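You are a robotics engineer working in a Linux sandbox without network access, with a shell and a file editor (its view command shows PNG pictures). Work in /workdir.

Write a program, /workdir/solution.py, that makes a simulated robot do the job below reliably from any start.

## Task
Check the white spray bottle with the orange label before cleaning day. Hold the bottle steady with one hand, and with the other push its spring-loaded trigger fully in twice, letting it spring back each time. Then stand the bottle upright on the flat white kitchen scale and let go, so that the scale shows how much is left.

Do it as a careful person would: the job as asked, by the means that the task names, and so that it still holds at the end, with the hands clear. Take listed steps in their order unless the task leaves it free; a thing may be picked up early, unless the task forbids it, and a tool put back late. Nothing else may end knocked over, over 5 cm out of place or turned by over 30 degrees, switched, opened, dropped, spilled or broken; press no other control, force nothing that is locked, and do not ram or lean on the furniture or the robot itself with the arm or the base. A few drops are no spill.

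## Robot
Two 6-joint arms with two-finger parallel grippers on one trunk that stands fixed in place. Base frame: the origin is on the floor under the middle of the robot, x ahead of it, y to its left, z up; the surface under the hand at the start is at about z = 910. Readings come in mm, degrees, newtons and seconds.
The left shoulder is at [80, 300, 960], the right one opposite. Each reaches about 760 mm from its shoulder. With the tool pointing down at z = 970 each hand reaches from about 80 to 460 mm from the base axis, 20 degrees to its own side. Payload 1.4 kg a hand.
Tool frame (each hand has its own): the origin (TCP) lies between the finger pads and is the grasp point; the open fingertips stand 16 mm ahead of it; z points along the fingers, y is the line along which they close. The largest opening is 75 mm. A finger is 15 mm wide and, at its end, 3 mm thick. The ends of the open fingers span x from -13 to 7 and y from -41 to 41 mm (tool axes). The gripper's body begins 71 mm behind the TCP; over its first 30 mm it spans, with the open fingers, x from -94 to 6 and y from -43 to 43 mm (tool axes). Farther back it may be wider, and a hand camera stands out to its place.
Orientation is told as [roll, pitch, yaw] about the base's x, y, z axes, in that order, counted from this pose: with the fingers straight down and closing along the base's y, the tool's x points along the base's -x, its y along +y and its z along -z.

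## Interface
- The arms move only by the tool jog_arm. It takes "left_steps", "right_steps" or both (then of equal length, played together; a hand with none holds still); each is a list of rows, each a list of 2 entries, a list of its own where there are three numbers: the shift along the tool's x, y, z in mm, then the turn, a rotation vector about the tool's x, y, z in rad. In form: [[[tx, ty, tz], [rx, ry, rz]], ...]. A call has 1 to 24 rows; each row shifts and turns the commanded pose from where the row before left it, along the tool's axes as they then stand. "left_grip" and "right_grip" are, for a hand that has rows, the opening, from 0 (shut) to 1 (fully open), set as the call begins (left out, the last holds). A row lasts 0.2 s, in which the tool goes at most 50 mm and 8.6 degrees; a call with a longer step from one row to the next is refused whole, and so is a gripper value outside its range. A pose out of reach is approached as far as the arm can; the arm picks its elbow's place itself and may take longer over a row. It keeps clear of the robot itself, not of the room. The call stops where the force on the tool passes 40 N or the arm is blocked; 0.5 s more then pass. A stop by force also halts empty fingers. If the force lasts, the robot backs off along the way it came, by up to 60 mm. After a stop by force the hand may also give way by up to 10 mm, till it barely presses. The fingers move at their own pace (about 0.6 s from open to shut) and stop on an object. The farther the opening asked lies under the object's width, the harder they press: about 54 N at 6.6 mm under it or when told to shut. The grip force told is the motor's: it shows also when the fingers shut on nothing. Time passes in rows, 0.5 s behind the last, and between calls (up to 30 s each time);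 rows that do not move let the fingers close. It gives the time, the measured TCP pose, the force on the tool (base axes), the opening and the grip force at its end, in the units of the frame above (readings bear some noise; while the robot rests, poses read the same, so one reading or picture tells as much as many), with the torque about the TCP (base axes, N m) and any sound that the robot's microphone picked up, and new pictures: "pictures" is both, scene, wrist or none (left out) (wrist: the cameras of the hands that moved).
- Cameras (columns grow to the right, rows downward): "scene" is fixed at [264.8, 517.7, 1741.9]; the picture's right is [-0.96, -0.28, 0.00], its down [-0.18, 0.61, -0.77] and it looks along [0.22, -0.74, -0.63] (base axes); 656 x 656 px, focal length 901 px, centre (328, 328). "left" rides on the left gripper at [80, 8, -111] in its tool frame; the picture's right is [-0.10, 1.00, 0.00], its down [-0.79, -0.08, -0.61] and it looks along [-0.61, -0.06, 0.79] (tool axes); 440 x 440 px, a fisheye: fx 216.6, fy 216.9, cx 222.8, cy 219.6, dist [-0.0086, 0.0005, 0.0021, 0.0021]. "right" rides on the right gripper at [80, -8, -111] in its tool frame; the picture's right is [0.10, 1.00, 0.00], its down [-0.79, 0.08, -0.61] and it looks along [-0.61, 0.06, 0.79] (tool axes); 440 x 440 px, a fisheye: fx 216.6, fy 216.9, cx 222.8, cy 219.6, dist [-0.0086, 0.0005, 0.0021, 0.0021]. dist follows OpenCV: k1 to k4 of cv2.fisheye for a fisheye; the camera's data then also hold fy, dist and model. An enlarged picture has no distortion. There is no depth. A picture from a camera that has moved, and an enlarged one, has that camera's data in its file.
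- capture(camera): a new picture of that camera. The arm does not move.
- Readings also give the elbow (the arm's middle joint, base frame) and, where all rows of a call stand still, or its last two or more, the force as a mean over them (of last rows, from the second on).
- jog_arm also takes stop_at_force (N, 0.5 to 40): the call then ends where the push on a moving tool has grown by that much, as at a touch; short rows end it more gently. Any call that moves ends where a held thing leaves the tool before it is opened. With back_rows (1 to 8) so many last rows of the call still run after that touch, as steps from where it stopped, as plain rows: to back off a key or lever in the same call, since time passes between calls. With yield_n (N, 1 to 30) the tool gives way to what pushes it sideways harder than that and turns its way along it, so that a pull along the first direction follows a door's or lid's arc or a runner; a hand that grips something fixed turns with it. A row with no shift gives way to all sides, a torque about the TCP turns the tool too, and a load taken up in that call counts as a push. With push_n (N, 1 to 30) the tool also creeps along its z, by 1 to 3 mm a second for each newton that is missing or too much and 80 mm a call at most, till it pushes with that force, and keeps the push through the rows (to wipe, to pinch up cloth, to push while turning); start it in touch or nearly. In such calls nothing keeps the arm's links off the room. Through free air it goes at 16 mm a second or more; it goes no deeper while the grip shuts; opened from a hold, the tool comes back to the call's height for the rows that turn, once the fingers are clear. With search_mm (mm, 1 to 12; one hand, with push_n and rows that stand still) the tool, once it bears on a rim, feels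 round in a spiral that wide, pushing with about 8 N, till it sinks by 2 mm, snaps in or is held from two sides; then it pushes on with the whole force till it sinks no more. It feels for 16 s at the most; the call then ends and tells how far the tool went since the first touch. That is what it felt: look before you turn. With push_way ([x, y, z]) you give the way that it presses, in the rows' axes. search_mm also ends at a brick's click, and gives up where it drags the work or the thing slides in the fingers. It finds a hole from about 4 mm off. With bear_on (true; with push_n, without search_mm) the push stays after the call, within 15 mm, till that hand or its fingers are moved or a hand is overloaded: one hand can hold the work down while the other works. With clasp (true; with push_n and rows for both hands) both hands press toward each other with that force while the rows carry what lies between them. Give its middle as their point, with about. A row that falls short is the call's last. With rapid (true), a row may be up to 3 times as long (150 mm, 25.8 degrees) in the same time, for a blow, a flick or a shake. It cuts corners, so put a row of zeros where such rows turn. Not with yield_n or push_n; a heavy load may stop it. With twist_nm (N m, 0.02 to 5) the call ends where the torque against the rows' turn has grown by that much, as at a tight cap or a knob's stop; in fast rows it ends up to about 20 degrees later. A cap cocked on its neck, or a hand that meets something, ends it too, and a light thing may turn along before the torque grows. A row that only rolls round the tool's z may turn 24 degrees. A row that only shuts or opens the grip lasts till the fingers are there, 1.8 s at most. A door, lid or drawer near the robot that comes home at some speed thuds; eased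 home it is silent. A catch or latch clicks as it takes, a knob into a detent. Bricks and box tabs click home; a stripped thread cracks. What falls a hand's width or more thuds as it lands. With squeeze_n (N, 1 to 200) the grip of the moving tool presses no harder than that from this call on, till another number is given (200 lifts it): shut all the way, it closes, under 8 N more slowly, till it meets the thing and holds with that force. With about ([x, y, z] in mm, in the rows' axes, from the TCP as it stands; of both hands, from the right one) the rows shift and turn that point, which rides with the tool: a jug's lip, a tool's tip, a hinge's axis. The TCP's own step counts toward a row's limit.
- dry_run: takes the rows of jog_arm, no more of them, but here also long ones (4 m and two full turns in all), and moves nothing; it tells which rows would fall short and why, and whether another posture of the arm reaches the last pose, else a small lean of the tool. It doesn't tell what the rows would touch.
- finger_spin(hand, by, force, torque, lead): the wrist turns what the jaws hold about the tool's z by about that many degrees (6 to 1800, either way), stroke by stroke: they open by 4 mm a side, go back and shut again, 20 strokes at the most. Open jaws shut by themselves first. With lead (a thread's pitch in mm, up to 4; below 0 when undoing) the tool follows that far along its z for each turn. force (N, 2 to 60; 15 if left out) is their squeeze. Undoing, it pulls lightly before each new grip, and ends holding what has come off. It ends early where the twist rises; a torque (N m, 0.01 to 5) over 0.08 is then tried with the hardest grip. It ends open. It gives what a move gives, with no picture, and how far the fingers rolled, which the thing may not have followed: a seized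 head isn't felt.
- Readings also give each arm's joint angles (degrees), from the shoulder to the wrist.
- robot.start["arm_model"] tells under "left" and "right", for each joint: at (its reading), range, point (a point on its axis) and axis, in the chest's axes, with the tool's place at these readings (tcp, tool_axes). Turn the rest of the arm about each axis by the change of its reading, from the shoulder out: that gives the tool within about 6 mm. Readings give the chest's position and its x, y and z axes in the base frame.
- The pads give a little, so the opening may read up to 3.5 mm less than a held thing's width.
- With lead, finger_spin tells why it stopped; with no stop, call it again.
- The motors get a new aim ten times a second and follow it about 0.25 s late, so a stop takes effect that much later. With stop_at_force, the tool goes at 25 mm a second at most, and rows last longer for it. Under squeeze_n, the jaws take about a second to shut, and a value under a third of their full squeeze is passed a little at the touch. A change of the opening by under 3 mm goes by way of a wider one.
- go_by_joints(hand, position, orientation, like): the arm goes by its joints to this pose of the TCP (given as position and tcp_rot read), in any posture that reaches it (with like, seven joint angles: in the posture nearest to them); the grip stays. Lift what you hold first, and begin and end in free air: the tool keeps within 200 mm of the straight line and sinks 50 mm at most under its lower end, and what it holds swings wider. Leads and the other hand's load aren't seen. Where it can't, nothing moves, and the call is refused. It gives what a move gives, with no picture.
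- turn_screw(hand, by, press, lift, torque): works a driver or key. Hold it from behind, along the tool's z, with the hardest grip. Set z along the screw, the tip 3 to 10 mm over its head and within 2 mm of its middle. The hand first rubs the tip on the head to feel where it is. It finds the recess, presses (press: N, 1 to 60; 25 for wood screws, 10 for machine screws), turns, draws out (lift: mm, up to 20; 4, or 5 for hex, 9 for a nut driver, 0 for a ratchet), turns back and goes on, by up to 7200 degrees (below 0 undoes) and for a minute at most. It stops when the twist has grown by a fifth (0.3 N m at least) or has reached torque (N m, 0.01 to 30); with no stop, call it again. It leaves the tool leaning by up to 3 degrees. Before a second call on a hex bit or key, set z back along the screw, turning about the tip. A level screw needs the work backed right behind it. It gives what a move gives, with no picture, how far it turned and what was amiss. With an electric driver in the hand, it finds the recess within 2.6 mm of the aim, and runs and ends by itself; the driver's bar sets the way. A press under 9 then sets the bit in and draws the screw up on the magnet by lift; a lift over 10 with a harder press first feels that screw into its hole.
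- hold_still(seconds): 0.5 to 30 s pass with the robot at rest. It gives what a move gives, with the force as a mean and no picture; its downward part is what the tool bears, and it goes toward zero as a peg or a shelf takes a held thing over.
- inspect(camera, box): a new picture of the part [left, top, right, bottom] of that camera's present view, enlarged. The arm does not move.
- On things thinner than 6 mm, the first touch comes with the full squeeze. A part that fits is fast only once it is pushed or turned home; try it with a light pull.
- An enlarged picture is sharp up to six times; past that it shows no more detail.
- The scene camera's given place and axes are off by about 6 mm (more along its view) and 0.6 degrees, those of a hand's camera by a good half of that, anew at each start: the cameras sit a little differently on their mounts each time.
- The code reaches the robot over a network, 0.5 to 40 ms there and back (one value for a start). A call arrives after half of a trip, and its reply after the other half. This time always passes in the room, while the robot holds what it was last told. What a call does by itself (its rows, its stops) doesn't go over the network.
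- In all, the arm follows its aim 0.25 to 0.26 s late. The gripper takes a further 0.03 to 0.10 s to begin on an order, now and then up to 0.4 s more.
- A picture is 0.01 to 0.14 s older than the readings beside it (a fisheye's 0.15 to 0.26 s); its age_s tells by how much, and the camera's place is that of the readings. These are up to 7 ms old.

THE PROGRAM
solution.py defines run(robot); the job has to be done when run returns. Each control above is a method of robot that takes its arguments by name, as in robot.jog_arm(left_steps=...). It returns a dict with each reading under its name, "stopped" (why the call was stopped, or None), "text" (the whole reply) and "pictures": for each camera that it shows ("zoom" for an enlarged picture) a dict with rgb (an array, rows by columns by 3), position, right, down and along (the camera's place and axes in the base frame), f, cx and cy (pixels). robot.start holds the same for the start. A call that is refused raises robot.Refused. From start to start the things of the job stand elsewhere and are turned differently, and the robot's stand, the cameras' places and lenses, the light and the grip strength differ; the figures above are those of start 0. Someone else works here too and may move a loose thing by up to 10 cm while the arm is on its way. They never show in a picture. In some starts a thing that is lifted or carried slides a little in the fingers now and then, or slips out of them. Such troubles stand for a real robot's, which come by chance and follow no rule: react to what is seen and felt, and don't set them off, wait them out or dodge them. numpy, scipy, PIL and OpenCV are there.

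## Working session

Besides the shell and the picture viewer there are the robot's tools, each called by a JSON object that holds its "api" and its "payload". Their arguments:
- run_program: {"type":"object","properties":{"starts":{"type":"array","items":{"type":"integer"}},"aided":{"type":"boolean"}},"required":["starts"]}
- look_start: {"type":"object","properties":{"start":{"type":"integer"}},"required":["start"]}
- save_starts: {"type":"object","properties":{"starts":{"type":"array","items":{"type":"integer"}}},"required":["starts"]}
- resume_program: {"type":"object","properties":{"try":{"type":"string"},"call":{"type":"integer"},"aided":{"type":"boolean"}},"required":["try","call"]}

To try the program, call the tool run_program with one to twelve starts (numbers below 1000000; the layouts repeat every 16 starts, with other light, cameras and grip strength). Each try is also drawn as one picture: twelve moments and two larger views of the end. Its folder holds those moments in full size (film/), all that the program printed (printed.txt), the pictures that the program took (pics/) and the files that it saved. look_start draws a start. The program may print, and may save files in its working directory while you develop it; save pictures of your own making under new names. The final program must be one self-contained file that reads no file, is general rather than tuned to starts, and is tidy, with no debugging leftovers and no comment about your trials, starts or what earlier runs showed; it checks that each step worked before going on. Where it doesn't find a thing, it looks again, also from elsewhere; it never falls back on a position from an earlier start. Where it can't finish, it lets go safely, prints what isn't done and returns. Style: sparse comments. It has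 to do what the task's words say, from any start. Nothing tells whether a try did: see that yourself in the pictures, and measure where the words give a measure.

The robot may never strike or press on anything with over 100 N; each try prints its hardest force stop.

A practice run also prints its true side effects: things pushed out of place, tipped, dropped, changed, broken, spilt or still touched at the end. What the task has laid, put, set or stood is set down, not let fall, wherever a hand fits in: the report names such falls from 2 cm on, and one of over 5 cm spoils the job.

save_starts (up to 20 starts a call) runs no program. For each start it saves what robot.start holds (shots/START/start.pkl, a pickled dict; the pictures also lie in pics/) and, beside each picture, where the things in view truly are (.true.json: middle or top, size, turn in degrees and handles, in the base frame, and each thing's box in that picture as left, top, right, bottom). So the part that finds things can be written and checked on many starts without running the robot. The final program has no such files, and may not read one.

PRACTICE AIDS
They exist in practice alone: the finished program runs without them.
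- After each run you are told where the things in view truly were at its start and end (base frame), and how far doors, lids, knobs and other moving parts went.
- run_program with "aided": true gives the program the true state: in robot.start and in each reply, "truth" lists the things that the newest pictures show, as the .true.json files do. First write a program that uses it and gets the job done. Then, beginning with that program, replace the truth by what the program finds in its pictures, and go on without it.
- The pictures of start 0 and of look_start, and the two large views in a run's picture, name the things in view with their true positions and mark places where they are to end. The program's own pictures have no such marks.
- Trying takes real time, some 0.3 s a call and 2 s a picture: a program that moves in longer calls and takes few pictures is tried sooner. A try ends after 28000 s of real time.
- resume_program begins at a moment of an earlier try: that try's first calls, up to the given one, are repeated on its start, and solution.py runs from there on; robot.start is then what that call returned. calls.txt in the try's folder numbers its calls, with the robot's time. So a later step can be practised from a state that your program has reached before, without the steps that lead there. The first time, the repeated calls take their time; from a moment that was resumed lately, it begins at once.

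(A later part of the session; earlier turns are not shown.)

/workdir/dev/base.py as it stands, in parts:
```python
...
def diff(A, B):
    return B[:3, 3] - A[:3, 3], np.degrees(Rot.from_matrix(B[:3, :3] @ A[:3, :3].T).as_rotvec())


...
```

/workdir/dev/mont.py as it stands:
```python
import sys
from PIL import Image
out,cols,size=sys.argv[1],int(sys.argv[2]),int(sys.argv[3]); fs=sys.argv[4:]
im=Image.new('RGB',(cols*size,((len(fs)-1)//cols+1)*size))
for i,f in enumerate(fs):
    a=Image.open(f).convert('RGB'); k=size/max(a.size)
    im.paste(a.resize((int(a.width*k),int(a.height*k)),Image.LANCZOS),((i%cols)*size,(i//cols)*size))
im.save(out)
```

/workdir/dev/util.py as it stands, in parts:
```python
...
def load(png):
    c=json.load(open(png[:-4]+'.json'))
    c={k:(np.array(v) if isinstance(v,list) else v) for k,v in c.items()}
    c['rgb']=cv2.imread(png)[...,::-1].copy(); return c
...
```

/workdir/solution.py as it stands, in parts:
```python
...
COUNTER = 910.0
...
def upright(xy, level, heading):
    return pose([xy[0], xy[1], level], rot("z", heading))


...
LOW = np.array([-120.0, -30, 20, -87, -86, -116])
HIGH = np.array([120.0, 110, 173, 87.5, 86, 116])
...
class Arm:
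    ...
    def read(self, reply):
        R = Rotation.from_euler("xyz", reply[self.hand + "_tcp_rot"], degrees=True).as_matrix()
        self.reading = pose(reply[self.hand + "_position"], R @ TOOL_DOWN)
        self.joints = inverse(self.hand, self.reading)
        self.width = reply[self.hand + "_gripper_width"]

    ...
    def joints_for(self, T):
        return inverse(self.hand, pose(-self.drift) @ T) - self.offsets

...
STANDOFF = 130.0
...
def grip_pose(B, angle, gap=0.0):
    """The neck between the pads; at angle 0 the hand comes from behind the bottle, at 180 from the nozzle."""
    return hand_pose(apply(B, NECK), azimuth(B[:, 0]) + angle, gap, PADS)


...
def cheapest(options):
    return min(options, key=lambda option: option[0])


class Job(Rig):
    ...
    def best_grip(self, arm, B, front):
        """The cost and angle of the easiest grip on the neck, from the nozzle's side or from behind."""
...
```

{"api": "run_program", "payload": {"starts": [1000,1001,1002,1003,1004,1005,1006,1007,1008,1009,1010,1012]}}

```text
start 1000: the program ran to its end; ended at 126 s after 94 calls; force stops 0; side effects: none; picture: runs/028_start1000/film.png
truly, at the start (base frame, mm): spray bottle middle [555.0, 180.0, 1045.0], turned 137.0 degrees; spray bottle trigger middle [582.0, 155.0, 1135.0], turned to -0.0 degrees (shut 0.0, open 20.0); kitchen scale pan top [578.0, -138.0, 928.0], turned -90.0 degrees; washing machine power button middle [442.0, -342.0, 760.0], slid to -0.0 (shut 0.0, open 2.0); washing machine program dial middle [434.0, -187.0, 776.0], turned to 0.0 degrees (shut 0.0, open 315.0); kitchen scale tare button middle [474.0, -193.0, 929.0], slid to -0.0 (shut 0.0, open 2.0); washing machine start button middle [442.0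, -447.0, 760.0], slid to -0.0 (shut 0.0, open 2.0); kitchen scale middle [560.0, -138.0, 919.0], turned -90.0 degrees; washing machine soap drawer middle [525.0, -6.0, 770.0], slid to 0.0 (shut 0.0, open 200.0)
truly, at the end (base frame, mm): spray bottle middle [578.0, -137.0, 1063.0], turned 60.0 degrees; spray bottle trigger middle [560.0, -169.0, 1153.0], turned to -0.0 degrees (shut 0.0, open 20.0); kitchen scale pan top [578.0, -138.0, 928.0], turned -90.0 degrees; kitchen scale tare button middle [474.0, -193.0, 929.0], slid to -0.0 (shut 0.0, open 2.0); washing machine power button middle [442.0, -342.0, 760.0], slid to -0.0 (shut 0.0, open 2.0); kitchen scale middle [560.0, -138.0, 919.0], turned -90.0 degrees; washing machine program dial middle [434.0, -187.0, 776.0], turned to 0.0 degrees (shut 0.0, open 315.0); washing machine start button middle [442.0, -447.0, 760.0], slid to -0.0 (shut 0.0, open 2.0); washing machine soap drawer middle [525.0, -6.0, 770.0], slid to 0.0 (shut 0.0, open 200.0)
truly, parts that move: spray bottle trigger turns from 0 (shut) to 20 (open) degrees: -0 at the start, -0 to 20 on the way, -0 at the end; washing machine power button slides from 0 (shut) to 2 (open) mm: -0 at the start, -0 to -0 on the way, -0 at the end; washing machine program dial turns from 0 (shut) to 315 (open) degrees: 0 at the start, 0 to 0 on the way, 0 at the end; kitchen scale tare button slides from 0 (shut) to 2 (open) mm: -0 at the start, -0 to -0 on the way, -0 at the end; washing machine start button slides from 0 (shut) to 2 (open) mm: -0 at the start, -0 to -0 on the way, -0 at the end; washing machine soap drawer slides from 0 (shut) to 200 (open) mm: 0 at the start, 0 to 0 on the way, 0 at the end; tap spout turns from 0 (shut) to 60 (open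) degrees: 0 at the start, 0 to 0 on the way, 0 at the end; washer mains rocker turns from -7 (shut) to 7 (open) degrees: 7 at the start, 7 to 7 on the way, 7 at the end
Done: the trigger was pushed twice and the bottle stands on the scale.

start 1001: the program ran to its end; ended at 92 s after 73 calls; force stops 0; side effects: none; picture: runs/028_start1001/film.png
truly, at the start (base frame, mm): spray bottle middle [510.0, -50.0, 1045.0], turned -153.0 degrees; spray bottle trigger middle [543.0, -33.0, 1135.0], turned to -0.0 degrees (shut 0.0, open 20.0); kitchen scale pan top [528.0, -291.0, 928.0], turned -90.0 degrees; kitchen scale tare button middle [424.0, -346.0, 929.0], slid to -0.0 (shut 0.0, open 2.0); kitchen scale middle [510.0, -291.0, 919.0], turned -90.0 degrees; washing machine program dial middle [384.0, -237.0, 776.0], turned to 0.0 degrees (shut 0.0, open 315.0)
truly, at the end (base frame, mm): spray bottle middle [526.0, -285.0, 1063.0], turned -131.0 degrees; spray bottle trigger middle [550.0, -258.0, 1153.0], turned to -0.0 degrees (shut 0.0, open 20.0); kitchen scale pan top [528.0, -291.0, 928.0], turned -90.0 degrees; kitchen scale tare button middle [424.0, -346.0, 929.0], slid to -0.0 (shut 0.0, open 2.0); kitchen scale middle [510.0, -291.0, 919.0], turned -90.0 degrees; washing machine soap drawer middle [475.0, -56.0, 770.0], slid to 0.0 (shut 0.0, open 200.0); measuring jug middle [750.0, -121.0, 982.0], turned -120.0 degrees; laundry detergent middle [810.0, -430.0, 1051.0], turned -98.0 degrees
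truly, parts that move: spray bottle trigger turns from 0 (shut) to 20 (open) degrees: -0 at the start, -0 to 20 on the way, -0 at the end; kitchen scale tare button slides from 0 (shut) to 2 (open) mm: -0 at the start, -0 to -0 on the way, -0 at the end; washing machine program dial turns from 0 (shut) to 315 (open) degrees: 0 at the start, 0 to 0 on the way, 0 at the end; washing machine soap drawer slides from 0 (shut) to 200 (open) mm: 0 at the start, 0 to 0 on the way, 0 at the end; washer inlet tap turns from 0 (shut) to 90 (open) degrees: 90 at the start, 90 to 90 on the way, 90 at the end; washer mains rocker turns from -7 (shut) to 7 (open) degrees: 7 at the start, 7 to 7 on the way, 7 at the end
Done: the trigger was pushed twice and the bottle stands on the scale.

start 1002: the program ran to its end; ended at 127 s after 99 calls; force stops 0; side effects: none; picture: runs/028_start1002/film.png
truly, at the start (base frame, mm): spray bottle middle [566.0, 40.0, 1045.0], turned 8.0 degrees; spray bottle trigger middle [529.0, 34.0, 1135.0], turned to -0.0 degrees (shut 0.0, open 20.0); kitchen scale pan top [578.0, -127.0, 928.0], turned -90.0 degrees; washing machine power button middle [442.0, -292.0, 760.0], slid to -0.0 (shut 0.0, open 2.0); washing machine start button middle [442.0, -397.0, 760.0], slid to -0.0 (shut 0.0, open 2.0); kitchen scale tare button middle [474.0, -182.0, 929.0], slid to -0.0 (shut 0.0, open 2.0); washing machine program dial middle [434.0, -137.0, 776.0], turned to 0.0 degrees (shut 0.0, open 315.0); kitchen scale middle [560.0, -127.0, 919.0], turned -90.0 degrees; washing machine soap drawer middle [525.0, 44.0, 770.0], slid to 0.0 (shut 0.0, open 200.0)
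truly, at the end (base frame, mm): spray bottle middle [578.0, -122.0, 1063.0], turned -95.0 degrees; spray bottle trigger middle [581.0, -86.0, 1153.0], turned to -0.0 degrees (shut 0.0, open 20.0); kitchen scale pan top [578.0, -127.0, 928.0], turned -90.0 degrees; kitchen scale tare button middle [474.0, -182.0, 929.0], slid to -0.0 (shut 0.0, open 2.0); washing machine power button middle [442.0, -292.0, 760.0], slid to -0.0 (shut 0.0, open 2.0); kitchen scale middle [560.0, -127.0, 919.0], turned -90.0 degrees; washing machine start button middle [442.0, -397.0, 760.0], slid to -0.0 (shut 0.0, open 2.0); washing machine program dial middle [434.0, -137.0, 776.0], turned to 0.0 degrees (shut 0.0, open 315.0); washing machine soap drawer middle [525.0, 44.0, 770.0], slid to 0.0 (shut 0.0, open 200.0)
truly, parts that move: spray bottle trigger turns from 0 (shut) to 20 (open) degrees: -0 at the start, -0 to 20 on the way, -0 at the end; washing machine power button slides from 0 (shut) to 2 (open) mm: -0 at the start, -0 to -0 on the way, -0 at the end; washing machine start button slides from 0 (shut) to 2 (open) mm: -0 at the start, -0 to -0 on the way, -0 at the end; kitchen scale tare button slides from 0 (shut) to 2 (open) mm: -0 at the start, -0 to -0 on the way, -0 at the end; washing machine program dial turns from 0 (shut) to 315 (open) degrees: 0 at the start, 0 to 0 on the way, 0 at the end; washing machine soap drawer slides from 0 (shut) to 200 (open) mm: 0 at the start, 0 to 0 on the way, 0 at the end; washer inlet tap turns from 0 (shut) to 90 (open) degrees: 90 at the start, 90 to 90 on the way, 90 at the end; washer mains rocker turns from -7 (shut) to 7 (open) degrees: 7 at the start, 7 to 7 on the way, 7 at the end
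Done: the trigger was pushed twice and the bottle stands on the scale.

start 1003: the program ran to its end; ended at 111 s after 88 calls; force stops 0; side effects: none; picture: runs/028_start1003/film.png
truly, at the start (base frame, mm): spray bottle middle [565.0, 14.0, 1045.0], turned 61.0 degrees; spray bottle trigger middle [547.0, -18.0, 1135.0], turned to -0.0 degrees (shut 0.0, open 20.0); kitchen scale pan top [528.0, -196.0, 928.0], turned -90.0 degrees; kitchen scale tare button middle [424.0, -251.0, 929.0], slid to -0.0 (shut 0.0, open 2.0); kitchen scale middle [510.0, -196.0, 919.0], turned -90.0 degrees; laundry detergent middle [810.0, -330.0, 1051.0], turned -98.0 degrees; lid middle [810.0, -330.0, 1176.0], turned -98.0 degrees; measuring jug middle [750.0, -26.0, 982.0], turned -120.0 degrees; washing machine soap drawer middle [475.0, 44.0, 770.0], slid to 0.0 (shut 0.0, open 200.0)
truly, at the end (base frame, mm): spray bottle middle [528.0, -203.0, 1063.0], turned 37.0 degrees; spray bottle trigger middle [498.0, -225.0, 1153.0], turned to -0.0 degrees (shut 0.0, open 20.0); kitchen scale pan top [528.0, -196.0, 928.0], turned -90.0 degrees; kitchen scale tare button middle [424.0, -251.0, 929.0], slid to -0.0 (shut 0.0, open 2.0); kitchen scale middle [510.0, -196.0, 919.0], turned -90.0 degrees; washing machine soap drawer middle [475.0, 44.0, 770.0], slid to 0.0 (shut 0.0, open 200.0); laundry detergent middle [810.0, -330.0, 1051.0], turned -98.0 degrees; lid middle [810.0, -330.0, 1176.0], turned -98.0 degrees; measuring jug middle [750.0, -26.0, 982.0], turned -120.0 degrees
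truly, parts that move: spray bottle trigger turns from 0 (shut) to 20 (open) degrees: -0 at the start, -0 to 20 on the way, -0 at the end; kitchen scale tare button slides from 0 (shut) to 2 (open) mm: -0 at the start, -0 to -0 on the way, -0 at the end; washing machine soap drawer slides from 0 (shut) to 200 (open) mm: 0 at the start, 0 to 0 on the way, 0 at the end; washer inlet tap turns from 0 (shut) to 90 (open) degrees: 90 at the start, 90 to 90 on the way, 90 at the end; washer mains rocker turns from -7 (shut) to 7 (open) degrees: 7 at the start, 7 to 7 on the way, 7 at the end
Done: the trigger was pushed twice and the bottle stands on the scale.

start 1004: the program ran to its end; ended at 99 s after 81 calls; force stops 0; side effects: none; picture: runs/028_start1004/film.png
truly, at the start (base frame, mm): spray bottle middle [511.0, 40.0, 1045.0], turned -163.0 degrees; spray bottle trigger middle [546.0, 51.0, 1135.0], turned to -0.0 degrees (shut 0.0, open 20.0); kitchen scale pan top [528.0, -226.0, 928.0], turned -90.0 degrees; kitchen scale tare button middle [424.0, -281.0, 929.0], slid to -0.0 (shut 0.0, open 2.0); kitchen scale middle [510.0, -226.0, 919.0], turned -90.0 degrees; washing machine program dial middle [384.0, -187.0, 776.0], turned to 0.0 degrees (shut 0.0, open 315.0); laundry detergent middle [810.0, -380.0, 1051.0], turned -98.0 degrees; lid middle [810.0, -380.0, 1176.0], turned -98.0 degrees; measuring jug middle [750.0, -56.0, 982.0], turned -120.0 degrees; washing machine soap drawer middle [475.0, -6.0, 770.0], slid to 0.0 (shut 0.0, open 200.0)
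truly, at the end (base frame, mm): spray bottle middle [526.0, -220.0, 1063.0], turned -128.0 degrees; spray bottle trigger middle [548.0, -191.0, 1153.0], turned to -0.0 degrees (shut 0.0, open 20.0); kitchen scale pan top [528.0, -226.0, 928.0], turned -90.0 degrees; kitchen scale tare button middle [424.0, -281.0, 929.0], slid to -0.0 (shut 0.0, open 2.0); kitchen scale middle [510.0, -226.0, 919.0], turned -90.0 degrees; washing machine program dial middle [384.0, -187.0, 776.0], turned to 0.0 degrees (shut 0.0, open 315.0); washing machine soap drawer middle [475.0, -6.0, 770.0], slid to 0.0 (shut 0.0, open 200.0); laundry detergent middle [810.0, -380.0, 1051.0], turned -98.0 degrees
truly, parts that move: spray bottle trigger turns from 0 (shut) to 20 (open) degrees: -0 at the start, -0 to 20 on the way, -0 at the end; kitchen scale tare button slides from 0 (shut) to 2 (open) mm: -0 at the start, -0 to -0 on the way, -0 at the end; washing machine program dial turns from 0 (shut) to 315 (open) degrees: 0 at the start, 0 to 0 on the way, 0 at the end; washing machine soap drawer slides from 0 (shut) to 200 (open) mm: 0 at the start, 0 to 0 on the way, 0 at the end; washer inlet tap turns from 0 (shut) to 90 (open) degrees: 90 at the start, 90 to 90 on the way, 90 at the end; washer mains rocker turns from -7 (shut) to 7 (open) degrees: 7 at the start, 7 to 7 on the way, 7 at the end
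Done: the trigger was pushed twice and the bottle stands on the scale.

start 1005: the program ran to its end; ended at 160 s after 128 calls; force stops 0; side effects: none; picture: runs/028_start1005/film.png
truly, at the start (base frame, mm): spray bottle middle [583.0, 35.0, 1045.0], turned 35.0 degrees; spray bottle trigger middle [553.0, 13.0, 1135.0], turned to -0.0 degrees (shut 0.0, open 20.0); kitchen scale pan top [578.0, -256.0, 928.0], turned -90.0 degrees; kitchen scale tare button middle [474.0, -311.0, 929.0], slid to -0.0 (shut 0.0, open 2.0); washing machine power button middle [442.0, -292.0, 760.0], slid to -0.0 (shut 0.0, open 2.0); washing machine start button middle [442.0, -397.0, 760.0], slid to -0.0 (shut 0.0, open 2.0); washing machine program dial middle [434.0, -137.0, 776.0], turned to 0.0 degrees (shut 0.0, open 315.0); kitchen scale middle [560.0, -256.0, 919.0], turned -90.0 degrees; washing machine soap drawer middle [525.0, 44.0, 770.0], slid to 0.0 (shut 0.0, open 200.0)
truly, at the end (base frame, mm): spray bottle middle [575.0, -256.0, 1063.0], turned 31.0 degrees; spray bottle trigger middle [544.0, -275.0, 1153.0], turned to -0.0 degrees (shut 0.0, open 20.0); kitchen scale pan top [578.0, -256.0, 928.0], turned -90.0 degrees; kitchen scale tare button middle [474.0, -311.0, 929.0], slid to -0.0 (shut 0.0, open 2.0); kitchen scale middle [560.0, -256.0, 919.0], turned -90.0 degrees; washing machine power button middle [442.0, -292.0, 760.0], slid to -0.0 (shut 0.0, open 2.0); washing machine start button middle [442.0, -397.0, 760.0], slid to -0.0 (shut 0.0, open 2.0); washing machine program dial middle [434.0, -137.0, 776.0], turned to 0.0 degrees (shut 0.0, open 315.0); washing machine soap drawer middle [525.0, 44.0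, 770.0], slid to 0.0 (shut 0.0, open 200.0)
truly, parts that move: spray bottle trigger turns from 0 (shut) to 20 (open) degrees: -0 at the start, -0 to 20 on the way, -0 at the end; kitchen scale tare button slides from 0 (shut) to 2 (open) mm: -0 at the start, -0 to -0 on the way, -0 at the end; washing machine power button slides from 0 (shut) to 2 (open) mm: -0 at the start, -0 to -0 on the way, -0 at the end; washing machine start button slides from 0 (shut) to 2 (open) mm: -0 at the start, -0 to -0 on the way, -0 at the end; washing machine program dial turns from 0 (shut) to 315 (open) degrees: 0 at the start, 0 to 0 on the way, 0 at the end; washing machine soap drawer slides from 0 (shut) to 200 (open) mm: 0 at the start, 0 to 0 on the way, 0 at the end; washer mains rocker turns from -7 (shut) to 7 (open) degrees: 7 at the start, 7 to 7 on the way, 7 at the end
Done: the trigger was pushed twice and the bottle stands on the scale.

start 1006: the program ran to its end; ended at 130 s after 106 calls; force stops 0; side effects: none; picture: runs/028_start1006/film.png
truly, at the start (base frame, mm): spray bottle middle [520.0, 27.0, 1045.0], turned 109.0 degrees; spray bottle trigger middle [532.0, -8.0, 1135.0], turned to -0.0 degrees (shut 0.0, open 20.0); kitchen scale pan top [528.0, -287.0, 928.0], turned -90.0 degrees; kitchen scale middle [510.0, -287.0, 919.0], turned -90.0 degrees; kitchen scale tare button middle [424.0, -342.0, 929.0], slid to -0.0 (shut 0.0, open 2.0); laundry detergent middle [810.0, -380.0, 1051.0], turned -98.0 degrees; measuring jug middle [750.0, -118.0, 982.0], turned -120.0 degrees; lid middle [810.0, -380.0, 1176.0], turned -98.0 degrees
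truly, at the end (base frame, mm): spray bottle middle [531.0, -285.0, 1063.0], turned 32.0 degrees; spray bottle trigger middle [499.0, -305.0, 1153.0], turned to -0.0 degrees (shut 0.0, open 20.0); kitchen scale pan top [528.0, -287.0, 928.0], turned -90.0 degrees; kitchen scale tare button middle [424.0, -342.0, 929.0], slid to -0.0 (shut 0.0, open 2.0); kitchen scale middle [510.0, -287.0, 919.0], turned -90.0 degrees; washing machine program dial middle [384.0, -187.0, 776.0], turned to 0.0 degrees (shut 0.0, open 315.0); washing machine soap drawer middle [475.0, -6.0, 770.0], slid to 0.0 (shut 0.0, open 200.0); measuring jug middle [750.0, -118.0, 982.0], turned -120.0 degrees; laundry detergent middle [810.0, -380.0, 1051.0], turned -98.0 degrees
truly, parts that move: spray bottle trigger turns from 0 (shut) to 20 (open) degrees: -0 at the start, -0 to 20 on the way, -0 at the end; kitchen scale tare button slides from 0 (shut) to 2 (open) mm: -0 at the start, -0 to -0 on the way, -0 at the end; washer inlet tap turns from 0 (shut) to 90 (open) degrees: 90 at the start, 90 to 90 on the way, 90 at the end; washer mains rocker turns from -7 (shut) to 7 (open) degrees: 7 at the start, 7 to 7 on the way, 7 at the end; washing machine program dial turns from 0 (shut) to 315 (open) degrees: 0 at the start, 0 to 0 on the way, 0 at the end; washing machine soap drawer slides from 0 (shut) to 200 (open) mm: 0 at the start, 0 to 0 on the way, 0 at the end
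Done: the trigger was pushed twice and the bottle stands on the scale.

start 1007: the program ran to its end; ended at 92 s after 76 calls; force stops 0; side effects: none; picture: runs/028_start1007/film.png
truly, at the start (base frame, mm): spray bottle middle [690.0, 41.0, 1045.0], turned -94.0 degrees; spray bottle trigger middle [693.0, 78.0, 1135.0], turned to -0.0 degrees (shut 0.0, open 20.0); kitchen scale pan top [617.0, -150.0, 928.0], turned -90.0 degrees; washing machine power button middle [442.0, -292.0, 760.0], slid to -0.0 (shut 0.0, open 2.0); washing machine start button middle [442.0, -397.0, 760.0], slid to -0.0 (shut 0.0, open 2.0); kitchen scale tare button middle [513.0, -205.0, 929.0], slid to -0.0 (shut 0.0, open 2.0); washing machine program dial middle [434.0, -137.0, 776.0], turned to 0.0 degrees (shut 0.0, open 315.0); kitchen scale middle [599.0, -150.0, 919.0], turned -90.0 degrees; washing machine soap drawer middle [525.0, 44.0, 770.0], slid to 0.0 (shut 0.0, open 200.0)
truly, at the end (base frame, mm): spray bottle middle [618.0, -146.0, 1063.0], turned -95.0 degrees; spray bottle trigger middle [621.0, -109.0, 1153.0], turned to -0.0 degrees (shut 0.0, open 20.0); kitchen scale pan top [617.0, -150.0, 928.0], turned -90.0 degrees; kitchen scale tare button middle [513.0, -205.0, 929.0], slid to -0.0 (shut 0.0, open 2.0); washing machine power button middle [442.0, -292.0, 760.0], slid to -0.0 (shut 0.0, open 2.0); washing machine start button middle [442.0, -397.0, 760.0], slid to -0.0 (shut 0.0, open 2.0); kitchen scale middle [599.0, -150.0, 919.0], turned -90.0 degrees; washing machine program dial middle [434.0, -137.0, 776.0], turned to 0.0 degrees (shut 0.0, open 315.0); washing machine soap drawer middle [525.0, 44.0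, 770.0], slid to 0.0 (shut 0.0, open 200.0)
truly, parts that move: spray bottle trigger turns from 0 (shut) to 20 (open) degrees: -0 at the start, -0 to 20 on the way, -0 at the end; washing machine power button slides from 0 (shut) to 2 (open) mm: -0 at the start, -0 to -0 on the way, -0 at the end; washing machine start button slides from 0 (shut) to 2 (open) mm: -0 at the start, -0 to -0 on the way, -0 at the end; kitchen scale tare button slides from 0 (shut) to 2 (open) mm: -0 at the start, -0 to -0 on the way, -0 at the end; washing machine program dial turns from 0 (shut) to 315 (open) degrees: 0 at the start, 0 to 0 on the way, 0 at the end; washing machine soap drawer slides from 0 (shut) to 200 (open) mm: 0 at the start, 0 to 0 on the way, 0 at the end; washer inlet tap turns from 0 (shut) to 90 (open) degrees: 90 at the start, 90 to 90 on the way, 90 at the end; washer mains rocker turns from -7 (shut) to 7 (open) degrees: 7 at the start, 7 to 7 on the way, 7 at the end
Done: the trigger was pushed twice and the bottle stands on the scale.

start 1008: the program ran to its end; ended at 111 s after 90 calls; force stops 0; side effects: none; picture: runs/028_start1008/film.png
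truly, at the start (base frame, mm): spray bottle middle [589.0, -2.0, 1045.0], turned 98.0 degrees; spray bottle trigger middle [595.0, -39.0, 1135.0], turned to -0.0 degrees (shut 0.0, open 20.0); kitchen scale pan top [528.0, -248.0, 928.0], turned -90.0 degrees; kitchen scale middle [510.0, -248.0, 919.0], turned -90.0 degrees; kitchen scale tare button middle [424.0, -303.0, 929.0], slid to -0.0 (shut 0.0, open 2.0); laundry detergent middle [810.0, -330.0, 1051.0], turned -98.0 degrees; lid middle [810.0, -330.0, 1176.0], turned -98.0 degrees; measuring jug middle [750.0, -78.0, 982.0], turned -120.0 degrees; washing machine soap drawer middle [475.0, 44.0, 770.0], slid to 0.0 (shut 0.0, open 200.0)
truly, at the end (base frame, mm): spray bottle middle [525.0, -238.0, 1063.0], turned 41.0 degrees; spray bottle trigger middle [497.0, -261.0, 1153.0], turned to -0.0 degrees (shut 0.0, open 20.0); kitchen scale pan top [528.0, -248.0, 928.0], turned -90.0 degrees; kitchen scale tare button middle [424.0, -303.0, 929.0], slid to -0.0 (shut 0.0, open 2.0); kitchen scale middle [510.0, -248.0, 919.0], turned -90.0 degrees; washing machine power button middle [392.0, -292.0, 760.0], slid to -0.0 (shut 0.0, open 2.0); washing machine program dial middle [384.0, -137.0, 776.0], turned to 0.0 degrees (shut 0.0, open 315.0); washing machine soap drawer middle [475.0, 44.0, 770.0], slid to 0.0 (shut 0.0, open 200.0); laundry detergent middle [810.0, -330.0, 1051.0], turned -98.0 degrees; measuring jug middle [750.0, -78.0, 982.0], turned -120.0 degrees
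truly, parts that move: spray bottle trigger turns from 0 (shut) to 20 (open) degrees: -0 at the start, -0 to 20 on the way, -0 at the end; kitchen scale tare button slides from 0 (shut) to 2 (open) mm: -0 at the start, -0 to -0 on the way, -0 at the end; washing machine soap drawer slides from 0 (shut) to 200 (open) mm: 0 at the start, 0 to 0 on the way, 0 at the end; washer inlet tap turns from 0 (shut) to 90 (open) degrees: 90 at the start, 90 to 90 on the way, 90 at the end; washer mains rocker turns from -7 (shut) to 7 (open) degrees: 7 at the start, 7 to 7 on the way, 7 at the end; washing machine power button slides from 0 (shut) to 2 (open) mm: -0 at the start, -0 to -0 on the way, -0 at the end; washing machine program dial turns from 0 (shut) to 315 (open) degrees: 0 at the start, 0 to 0 on the way, 0 at the end
Done: the trigger was pushed twice and the bottle stands on the scale.

start 1009: the program ran to its end; ended at 100 s after 84 calls; force stops 0; side effects: none; picture: runs/028_start1009/film.png
truly, at the start (base frame, mm): spray bottle middle [551.0, 11.0, 1045.0], turned 74.0 degrees; spray bottle trigger middle [542.0, -25.0, 1135.0], turned to -0.0 degrees (shut 0.0, open 20.0); kitchen scale pan top [578.0, -256.0, 928.0], turned -90.0 degrees; kitchen scale tare button middle [474.0, -311.0, 929.0], slid to -0.0 (shut 0.0, open 2.0); washing machine power button middle [442.0, -342.0, 760.0], slid to -0.0 (shut 0.0, open 2.0); washing machine program dial middle [434.0, -187.0, 776.0], turned to 0.0 degrees (shut 0.0, open 315.0); kitchen scale middle [560.0, -256.0, 919.0], turned -90.0 degrees; washing machine soap drawer middle [525.0, -6.0, 770.0], slid to 0.0 (shut 0.0, open 200.0)
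truly, at the end (base frame, mm): spray bottle middle [580.0, -250.0, 1063.0], turned 39.0 degrees; spray bottle trigger middle [552.0, -273.0, 1153.0], turned to -0.0 degrees (shut 0.0, open 20.0); kitchen scale pan top [578.0, -256.0, 928.0], turned -90.0 degrees; kitchen scale tare button middle [474.0, -311.0, 929.0], slid to -0.0 (shut 0.0, open 2.0); kitchen scale middle [560.0, -256.0, 919.0], turned -90.0 degrees; washing machine power button middle [442.0, -342.0, 760.0], slid to -0.0 (shut 0.0, open 2.0); washing machine program dial middle [434.0, -187.0, 776.0], turned to 0.0 degrees (shut 0.0, open 315.0); washing machine start button middle [442.0, -447.0, 760.0], slid to -0.0 (shut 0.0, open 2.0); washing machine soap drawer middle [525.0, -6.0, 770.0], slid to 0.0 (shut 0.0, open 200.0)
truly, parts that move: spray bottle trigger turns from 0 (shut) to 20 (open) degrees: -0 at the start, -0 to 20 on the way, -0 at the end; kitchen scale tare button slides from 0 (shut) to 2 (open) mm: -0 at the start, -0 to -0 on the way, -0 at the end; washing machine power button slides from 0 (shut) to 2 (open) mm: -0 at the start, -0 to -0 on the way, -0 at the end; washing machine program dial turns from 0 (shut) to 315 (open) degrees: 0 at the start, 0 to 0 on the way, 0 at the end; washing machine soap drawer slides from 0 (shut) to 200 (open) mm: 0 at the start, 0 to 0 on the way, 0 at the end; washer inlet tap turns from 0 (shut) to 90 (open) degrees: 90 at the start, 90 to 90 on the way, 90 at the end; washer mains rocker turns from -7 (shut) to 7 (open) degrees: 7 at the start, 7 to 7 on the way, 7 at the end; washing machine start button slides from 0 (shut) to 2 (open) mm: -0 at the start, -0 to -0 on the way, -0 at the end
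Done: the trigger was pushed twice and the bottle stands on the scale.

start 1010: the program ran to its end; ended at 103 s after 88 calls; force stops 0; side effects: none; picture: runs/028_start1010/film.png
truly, at the start (base frame, mm): spray bottle middle [590.0, 69.0, 1045.0], turned 90.0 degrees; spray bottle trigger middle [590.0, 33.0, 1135.0], turned to -0.0 degrees (shut 0.0, open 20.0); kitchen scale pan top [555.0, -150.0, 928.0], turned -90.0 degrees; kitchen scale tare button middle [451.0, -205.0, 929.0], slid to -0.0 (shut 0.0, open 2.0); kitchen scale middle [537.0, -150.0, 919.0], turned -90.0 degrees; laundry detergent middle [810.0, -330.0, 1051.0], turned -98.0 degrees; washing machine program dial middle [384.0, -137.0, 776.0], turned to 0.0 degrees (shut 0.0, open 315.0); lid middle [810.0, -330.0, 1176.0], turned -98.0 degrees; washing machine soap drawer middle [475.0, 44.0, 770.0], slid to 0.0 (shut 0.0, open 200.0); measuring jug middle [777.0, 20.0, 982.0], turned -120.0 degrees
truly, at the end (base frame, mm): spray bottle middle [553.0, -155.0, 1063.0], turned 67.0 degrees; spray bottle trigger middle [539.0, -189.0, 1153.0], turned to -0.0 degrees (shut 0.0, open 20.0); kitchen scale pan top [555.0, -150.0, 928.0], turned -90.0 degrees; kitchen scale tare button middle [451.0, -205.0, 929.0], slid to -0.0 (shut 0.0, open 2.0); kitchen scale middle [537.0, -150.0, 919.0], turned -90.0 degrees; washing machine program dial middle [384.0, -137.0, 776.0], turned to 0.0 degrees (shut 0.0, open 315.0); washing machine soap drawer middle [475.0, 44.0, 770.0], slid to 0.0 (shut 0.0, open 200.0); laundry detergent middle [810.0, -330.0, 1051.0], turned -98.0 degrees; lid middle [810.0, -330.0, 1176.0], turned -98.0 degrees
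truly, parts that move: spray bottle trigger turns from 0 (shut) to 20 (open) degrees: -0 at the start, -0 to 20 on the way, -0 at the end; kitchen scale tare button slides from 0 (shut) to 2 (open) mm: -0 at the start, -0 to -0 on the way, -0 at the end; washing machine program dial turns from 0 (shut) to 315 (open) degrees: 0 at the start, 0 to 0 on the way, 0 at the end; washing machine soap drawer slides from 0 (shut) to 200 (open) mm: 0 at the start, 0 to 0 on the way, 0 at the end; washer mains rocker turns from -7 (shut) to 7 (open) degrees: 7 at the start, 7 to 7 on the way, 7 at the end; tap spout turns from 0 (shut) to 60 (open) degrees: 0 at the start, 0 to 0 on the way, 0 at the end; washer inlet tap turns from 0 (shut) to 90 (open) degrees: 90 at the start, 90 to 90 on the way, 90 at the end
Done: the trigger was pushed twice and the bottle stands on the scale.

start 1012: the program ran to its end; ended at 126 s after 98 calls; force stops 0; side effects: none; picture: runs/028_start1012/film.png
truly, at the start (base frame, mm): spray bottle middle [583.0, 139.0, 1045.0], turned -1.0 degrees; spray bottle trigger middle [546.0, 140.0, 1135.0], turned to -0.0 degrees (shut 0.0, open 20.0); kitchen scale pan top [578.0, -155.0, 928.0], turned -90.0 degrees; washing machine power button middle [442.0, -342.0, 760.0], slid to -0.0 (shut 0.0, open 2.0); kitchen scale tare button middle [474.0, -210.0, 929.0], slid to -0.0 (shut 0.0, open 2.0); washing machine program dial middle [434.0, -187.0, 776.0], turned to 0.0 degrees (shut 0.0, open 315.0); washing machine start button middle [442.0, -447.0, 760.0], slid to -0.0 (shut 0.0, open 2.0); kitchen scale middle [560.0, -155.0, 919.0], turned -90.0 degrees; washing machine soap drawer middle [525.0, -6.0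, 770.0], slid to 0.0 (shut 0.0, open 200.0)
truly, at the end (base frame, mm): spray bottle middle [575.0, -149.0, 1063.0], turned -97.0 degrees; spray bottle trigger middle [580.0, -113.0, 1153.0], turned to -0.0 degrees (shut 0.0, open 20.0); kitchen scale pan top [578.0, -155.0, 928.0], turned -90.0 degrees; kitchen scale tare button middle [474.0, -210.0, 929.0], slid to -0.0 (shut 0.0, open 2.0); kitchen scale middle [560.0, -155.0, 919.0], turned -90.0 degrees; washing machine program dial middle [434.0, -187.0, 776.0], turned to 0.0 degrees (shut 0.0, open 315.0); washing machine power button middle [442.0, -342.0, 760.0], slid to -0.0 (shut 0.0, open 2.0); washing machine start button middle [442.0, -447.0, 760.0], slid to -0.0 (shut 0.0, open 2.0); washing machine soap drawer middle [525.0, -6.0, 770.0], slid to 0.0 (shut 0.0, open 200.0)
truly, parts that move: spray bottle trigger turns from 0 (shut) to 20 (open) degrees: -0 at the start, -0 to 20 on the way, -0 at the end; washing machine power button slides from 0 (shut) to 2 (open) mm: -0 at the start, -0 to -0 on the way, -0 at the end; kitchen scale tare button slides from 0 (shut) to 2 (open) mm: -0 at the start, -0 to -0 on the way, -0 at the end; washing machine program dial turns from 0 (shut) to 315 (open) degrees: 0 at the start, 0 to 0 on the way, 0 at the end; washing machine start button slides from 0 (shut) to 2 (open) mm: -0 at the start, -0 to -0 on the way, -0 at the end; washing machine soap drawer slides from 0 (shut) to 200 (open) mm: 0 at the start, 0 to 0 on the way, 0 at the end; washer mains rocker turns from -7 (shut) to 7 (open) degrees: 7 at the start, 7 to 7 on the way, 7 at the end; washer inlet tap turns from 0 (shut) to 90 (open) degrees: 90 at the start, 90 to 90 on the way,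 90 at the end
Done: the trigger was pushed twice and the bottle stands on the scale.
```

```bash
cd /workdir; sed -n 50,58p runs/028_start1001/calls.txt | cut -c1-300; for d in runs/028_*; do echo -n "$(basename $d):$(grep -c click $d/calls.txt) "; done; echo; ls runs/028_start1001/pics | tr '\n' ' ' | sed 's/[0-9]*_[a-z]*.json //g'; python dev/mont.py /tmp/o.png 4 420 $(for d in runs/028_*; do ls $d/film/11_*; done)
```

```text
50 62.2 s jog_arm
51 63.7 s jog_arm
52 63.8 s inspect
53 65.2 s jog_arm
54 69.0 s jog_arm
55 69.0 s capture
56 71.0 s jog_arm
57 72.7 s jog_arm
58 72.8 s inspect
028_start1000:0 028_start1001:0 028_start1002:0 028_start1003:0 028_start1004:0 028_start1005:0 028_start1006:0 028_start1007:0 028_start1008:0 028_start1009:0 028_start1010:0 028_start1012:0 
000_left.png 000_right.png 000_scene.png 004_scene.png 005_zoom.png 006_scene.png 008_zoom.png 009_zoom.png 010_zoom.png 013_zoom.png 015_zoom.png 016_zoom.png 017_scene.png 022_zoom.png 023_scene.png 026_zoom.png 027_zoom.png 030_zoom.png 032_zoom.png 036_zoom.png 037_zoom.png 038_zoom.png 040_zoom.png 044_zoom.png 047_zoom.png 051_zoom.png 053_zoom.png 057_zoom.png 060_zoom.png 064_scene.png 067_zoom.png 068_zoom.png 074_zoom.png 075_scene.png 078_zoom.png 079_zoom.png 083_scene.png 084_zoom.png 085_scene.png 
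```

View /tmp/o.png

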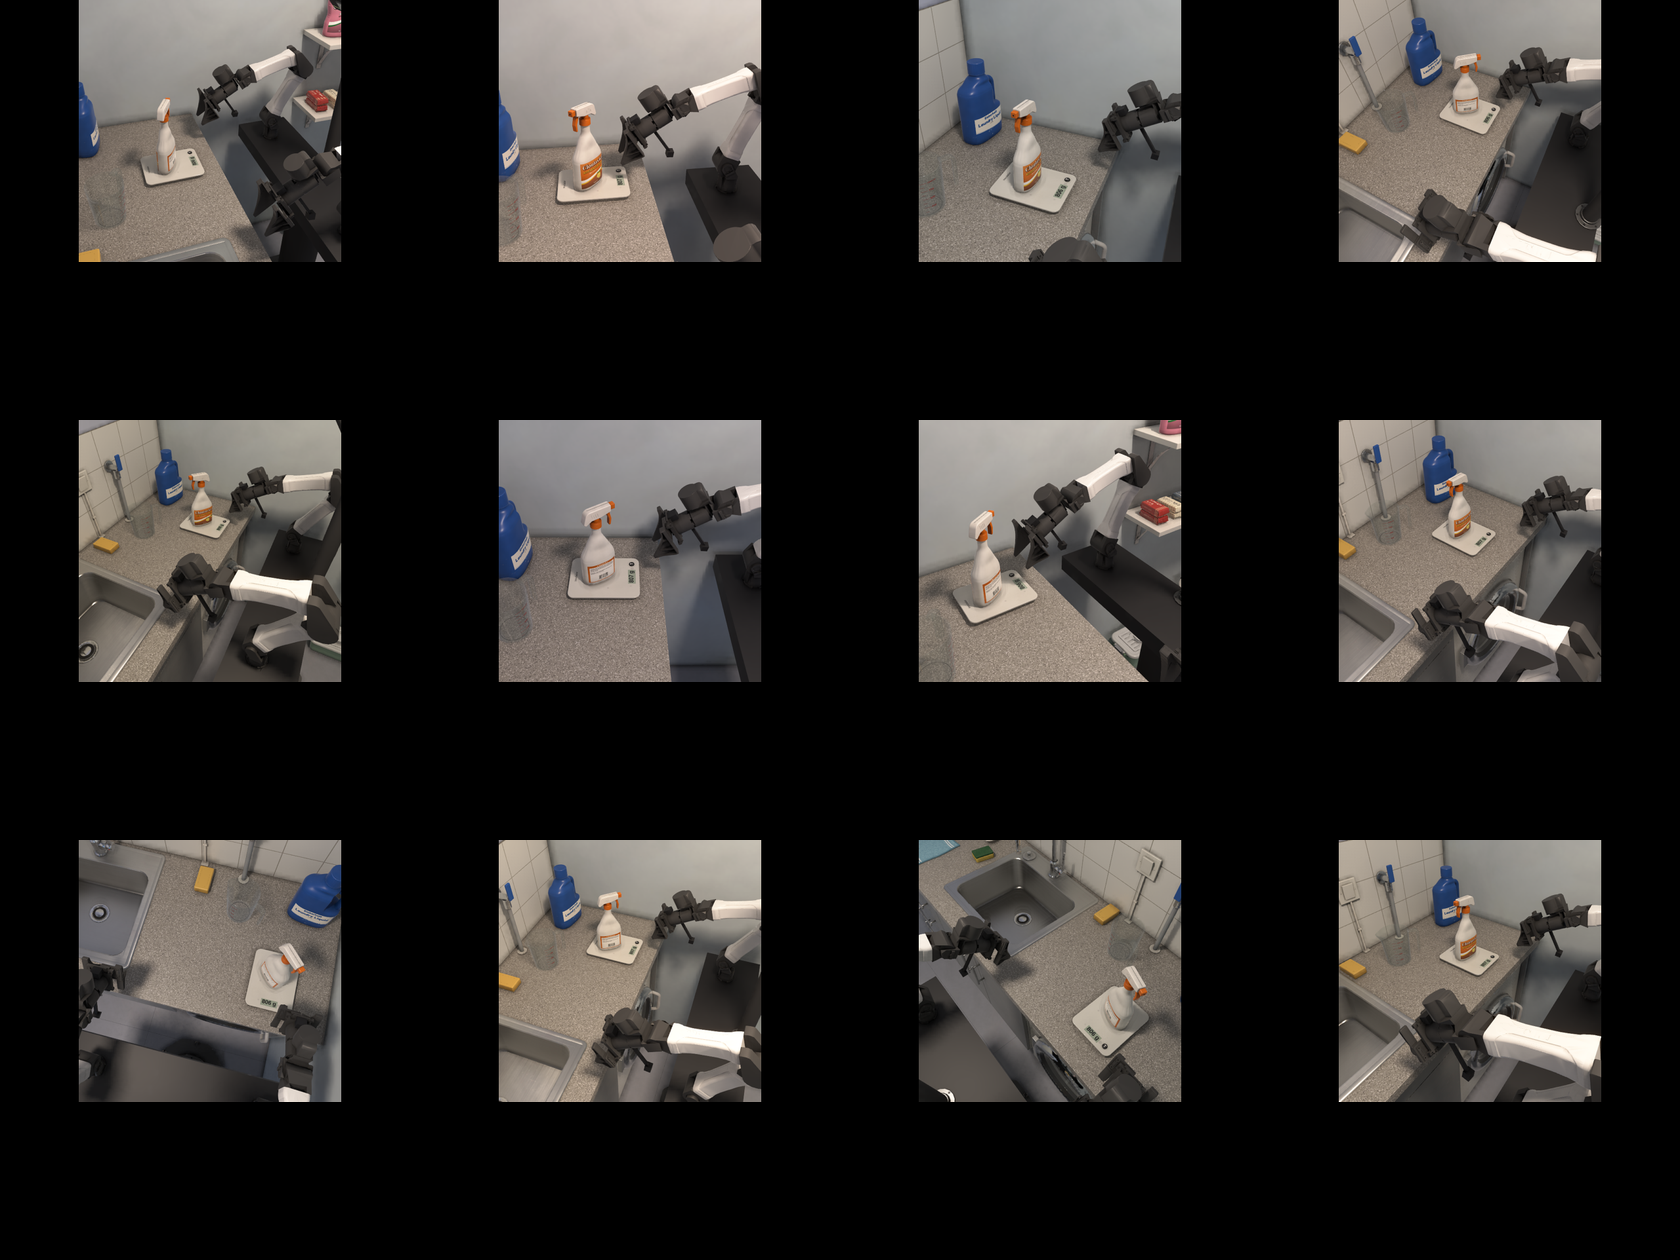

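```bash
cd /workdir; cat > dev/pp.py <<'E'
import sys,glob,cv2,numpy as np
rows=[]
for d in sorted(glob.glob(f'runs/{sys.argv[1]}_*')):
    C=[l.split() for l in open(d+'/calls.txt') if l[0].isdigit()]
    t=[float(c[1]) for c in C]; k=[c[3] for c in C]; dt=np.diff([0]+t)
    Z=sorted(glob.glob(d+'/pics/*_zoom.png')); zi={i:Z[n] for n,i in enumerate(i for i in range(len(k)) if k[i]=='inspect')}
    long=lambda i:k[i]=='jog_arm' and 2.4<dt[i]<3.6
    P=[i for i in range(2,len(k)-3) if k[i]=='inspect' and long(i-1) and long(i+1) and k[i+2]=='jog_arm' and k[i+3]=='inspect' and (dt[i-2]<2.2)]
    print(d[-9:],len(P),'presses,',sum(1 for i in range(1,len(k)) if 5.2<dt[i]<5.6 and k[i-1]=='jog_arm' and dt[i-1]<1.3),'carries',end=' | ')
    ims=[cv2.resize(cv2.imread(zi[j])[::-1,::-1],(240,240),interpolation=cv2.INTER_AREA)[10:160,50:190] for i in P[:2] for j in (i,i+3)]
    rows.append(np.hstack(ims+[np.zeros((150,140,3),np.uint8)]*(4-len(ims))+[np.zeros((150,12,3),np.uint8)]))
rows+=[rows[0]*0]*(-len(rows)%3)
cv2.imwrite('/tmp/o.png',np.vstack([np.hstack(rows[i:i+3]) for i in range(0,len(rows),3)]))
E
python dev/pp.py 028; echo; cat > dev/t10.py <<'E'
import pickle,os
from multiprocessing import Pool
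exec(open('solution.py').read())
class Fake: start=pickle.load(open('shots/0/start.pkl','rb'))
job=Job(Fake())
def f(a):
    x,y=a;w=[]
    for h in range(0,360,10):
        B=upright((x,y),COUNTER,h)
        o=[(job.best_grip(arm,B,fr)[0]+4*fr+.7*((arm is job.right)==fr),arm,fr,job.best_grip(arm,B,fr)[1]) for arm in job.arms for fr in (False,True)]
        _,arm,fr,an=cheapest(o)
        m=min(np.minimum(q-LOW,HIGH-q).min() for q in (arm.joints_for(grip_pose(B,an,g)) for g in (0,65,STANDOFF)))
        w.append((m,h))
    return f"{min(w)[0]:4.0f}@{min(w)[1]:3d}({sum(m<0 for m,_ in w)})"
X=range(460,761,50);Y=range(-150,251,50)
with Pool(os.cpu_count()) as p: R=p.map(f,[(x,y) for x in X for y in Y])
print('   ',*[f'{y:11d}' for y in Y])
for i,x in enumerate(X): print(x,*R[i*len(Y):(i+1)*len(Y)])
E
OMP_NUM_THREADS=1 OPENBLAS_NUM_THREADS=1 python dev/t10.py
```

```text
start1000 2 presses, 3 carries | start1001 2 presses, 2 carries | start1002 2 presses, 3 carries | start1003 2 presses, 2 carries | start1004 2 presses, 2 carries | start1005 2 presses, 4 carries | start1006 2 presses, 3 carries | start1007 2 presses, 2 carries | start1008 2 presses, 2 carries | start1009 2 presses, 1 carries | start1010 2 presses, 1 carries | start1012 2 presses, 3 carries | 
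           -150        -100         -50           0          50         100         150         200         250
460   -0@210(1)   -0@210(1)    4@210(0)    7@220(0)    4@150(0)   -0@150(1)   -0@150(1)    2@330(0)    2@340(0)
510    9@220(0)    8@210(0)    8@230(0)   10@210(0)    8@130(0)    8@150(0)    9@140(0)    8@150(0)    1@170(0)
560    8@200(0)   10@110(0)    7@230(0)   12@240(0)    7@130(0)    9@160(0)    8@160(0)    7@260(0)    8@170(0)
610   16@330(0)   11@110(0)   18@100(0)   12@240(0)   18@260(0)   11@250(0)   16@210(0)    9@110(0)   -6@ 70(5)
660    7@110(0)   12@110(0)   18@100(0)   24@100(0)   18@260(0)   12@250(0)    7@250(0)   -6@ 70(3)   -6@ 70(3)
710   -6@270(4)   -6@120(2)    7@260(0)   24@100(0)    7@100(0)   -6@ 90(2)   -6@ 60(4)   -6@ 70(3)   -6@ 70(3)
760   -6@100(10)   -6@100(13)   -6@100(16)   -6@ 80(10)   -6@ 30(16)   -6@ 40(13)   -6@ 50(10)   -6@ 50(9)   -6@ 60(8)
```

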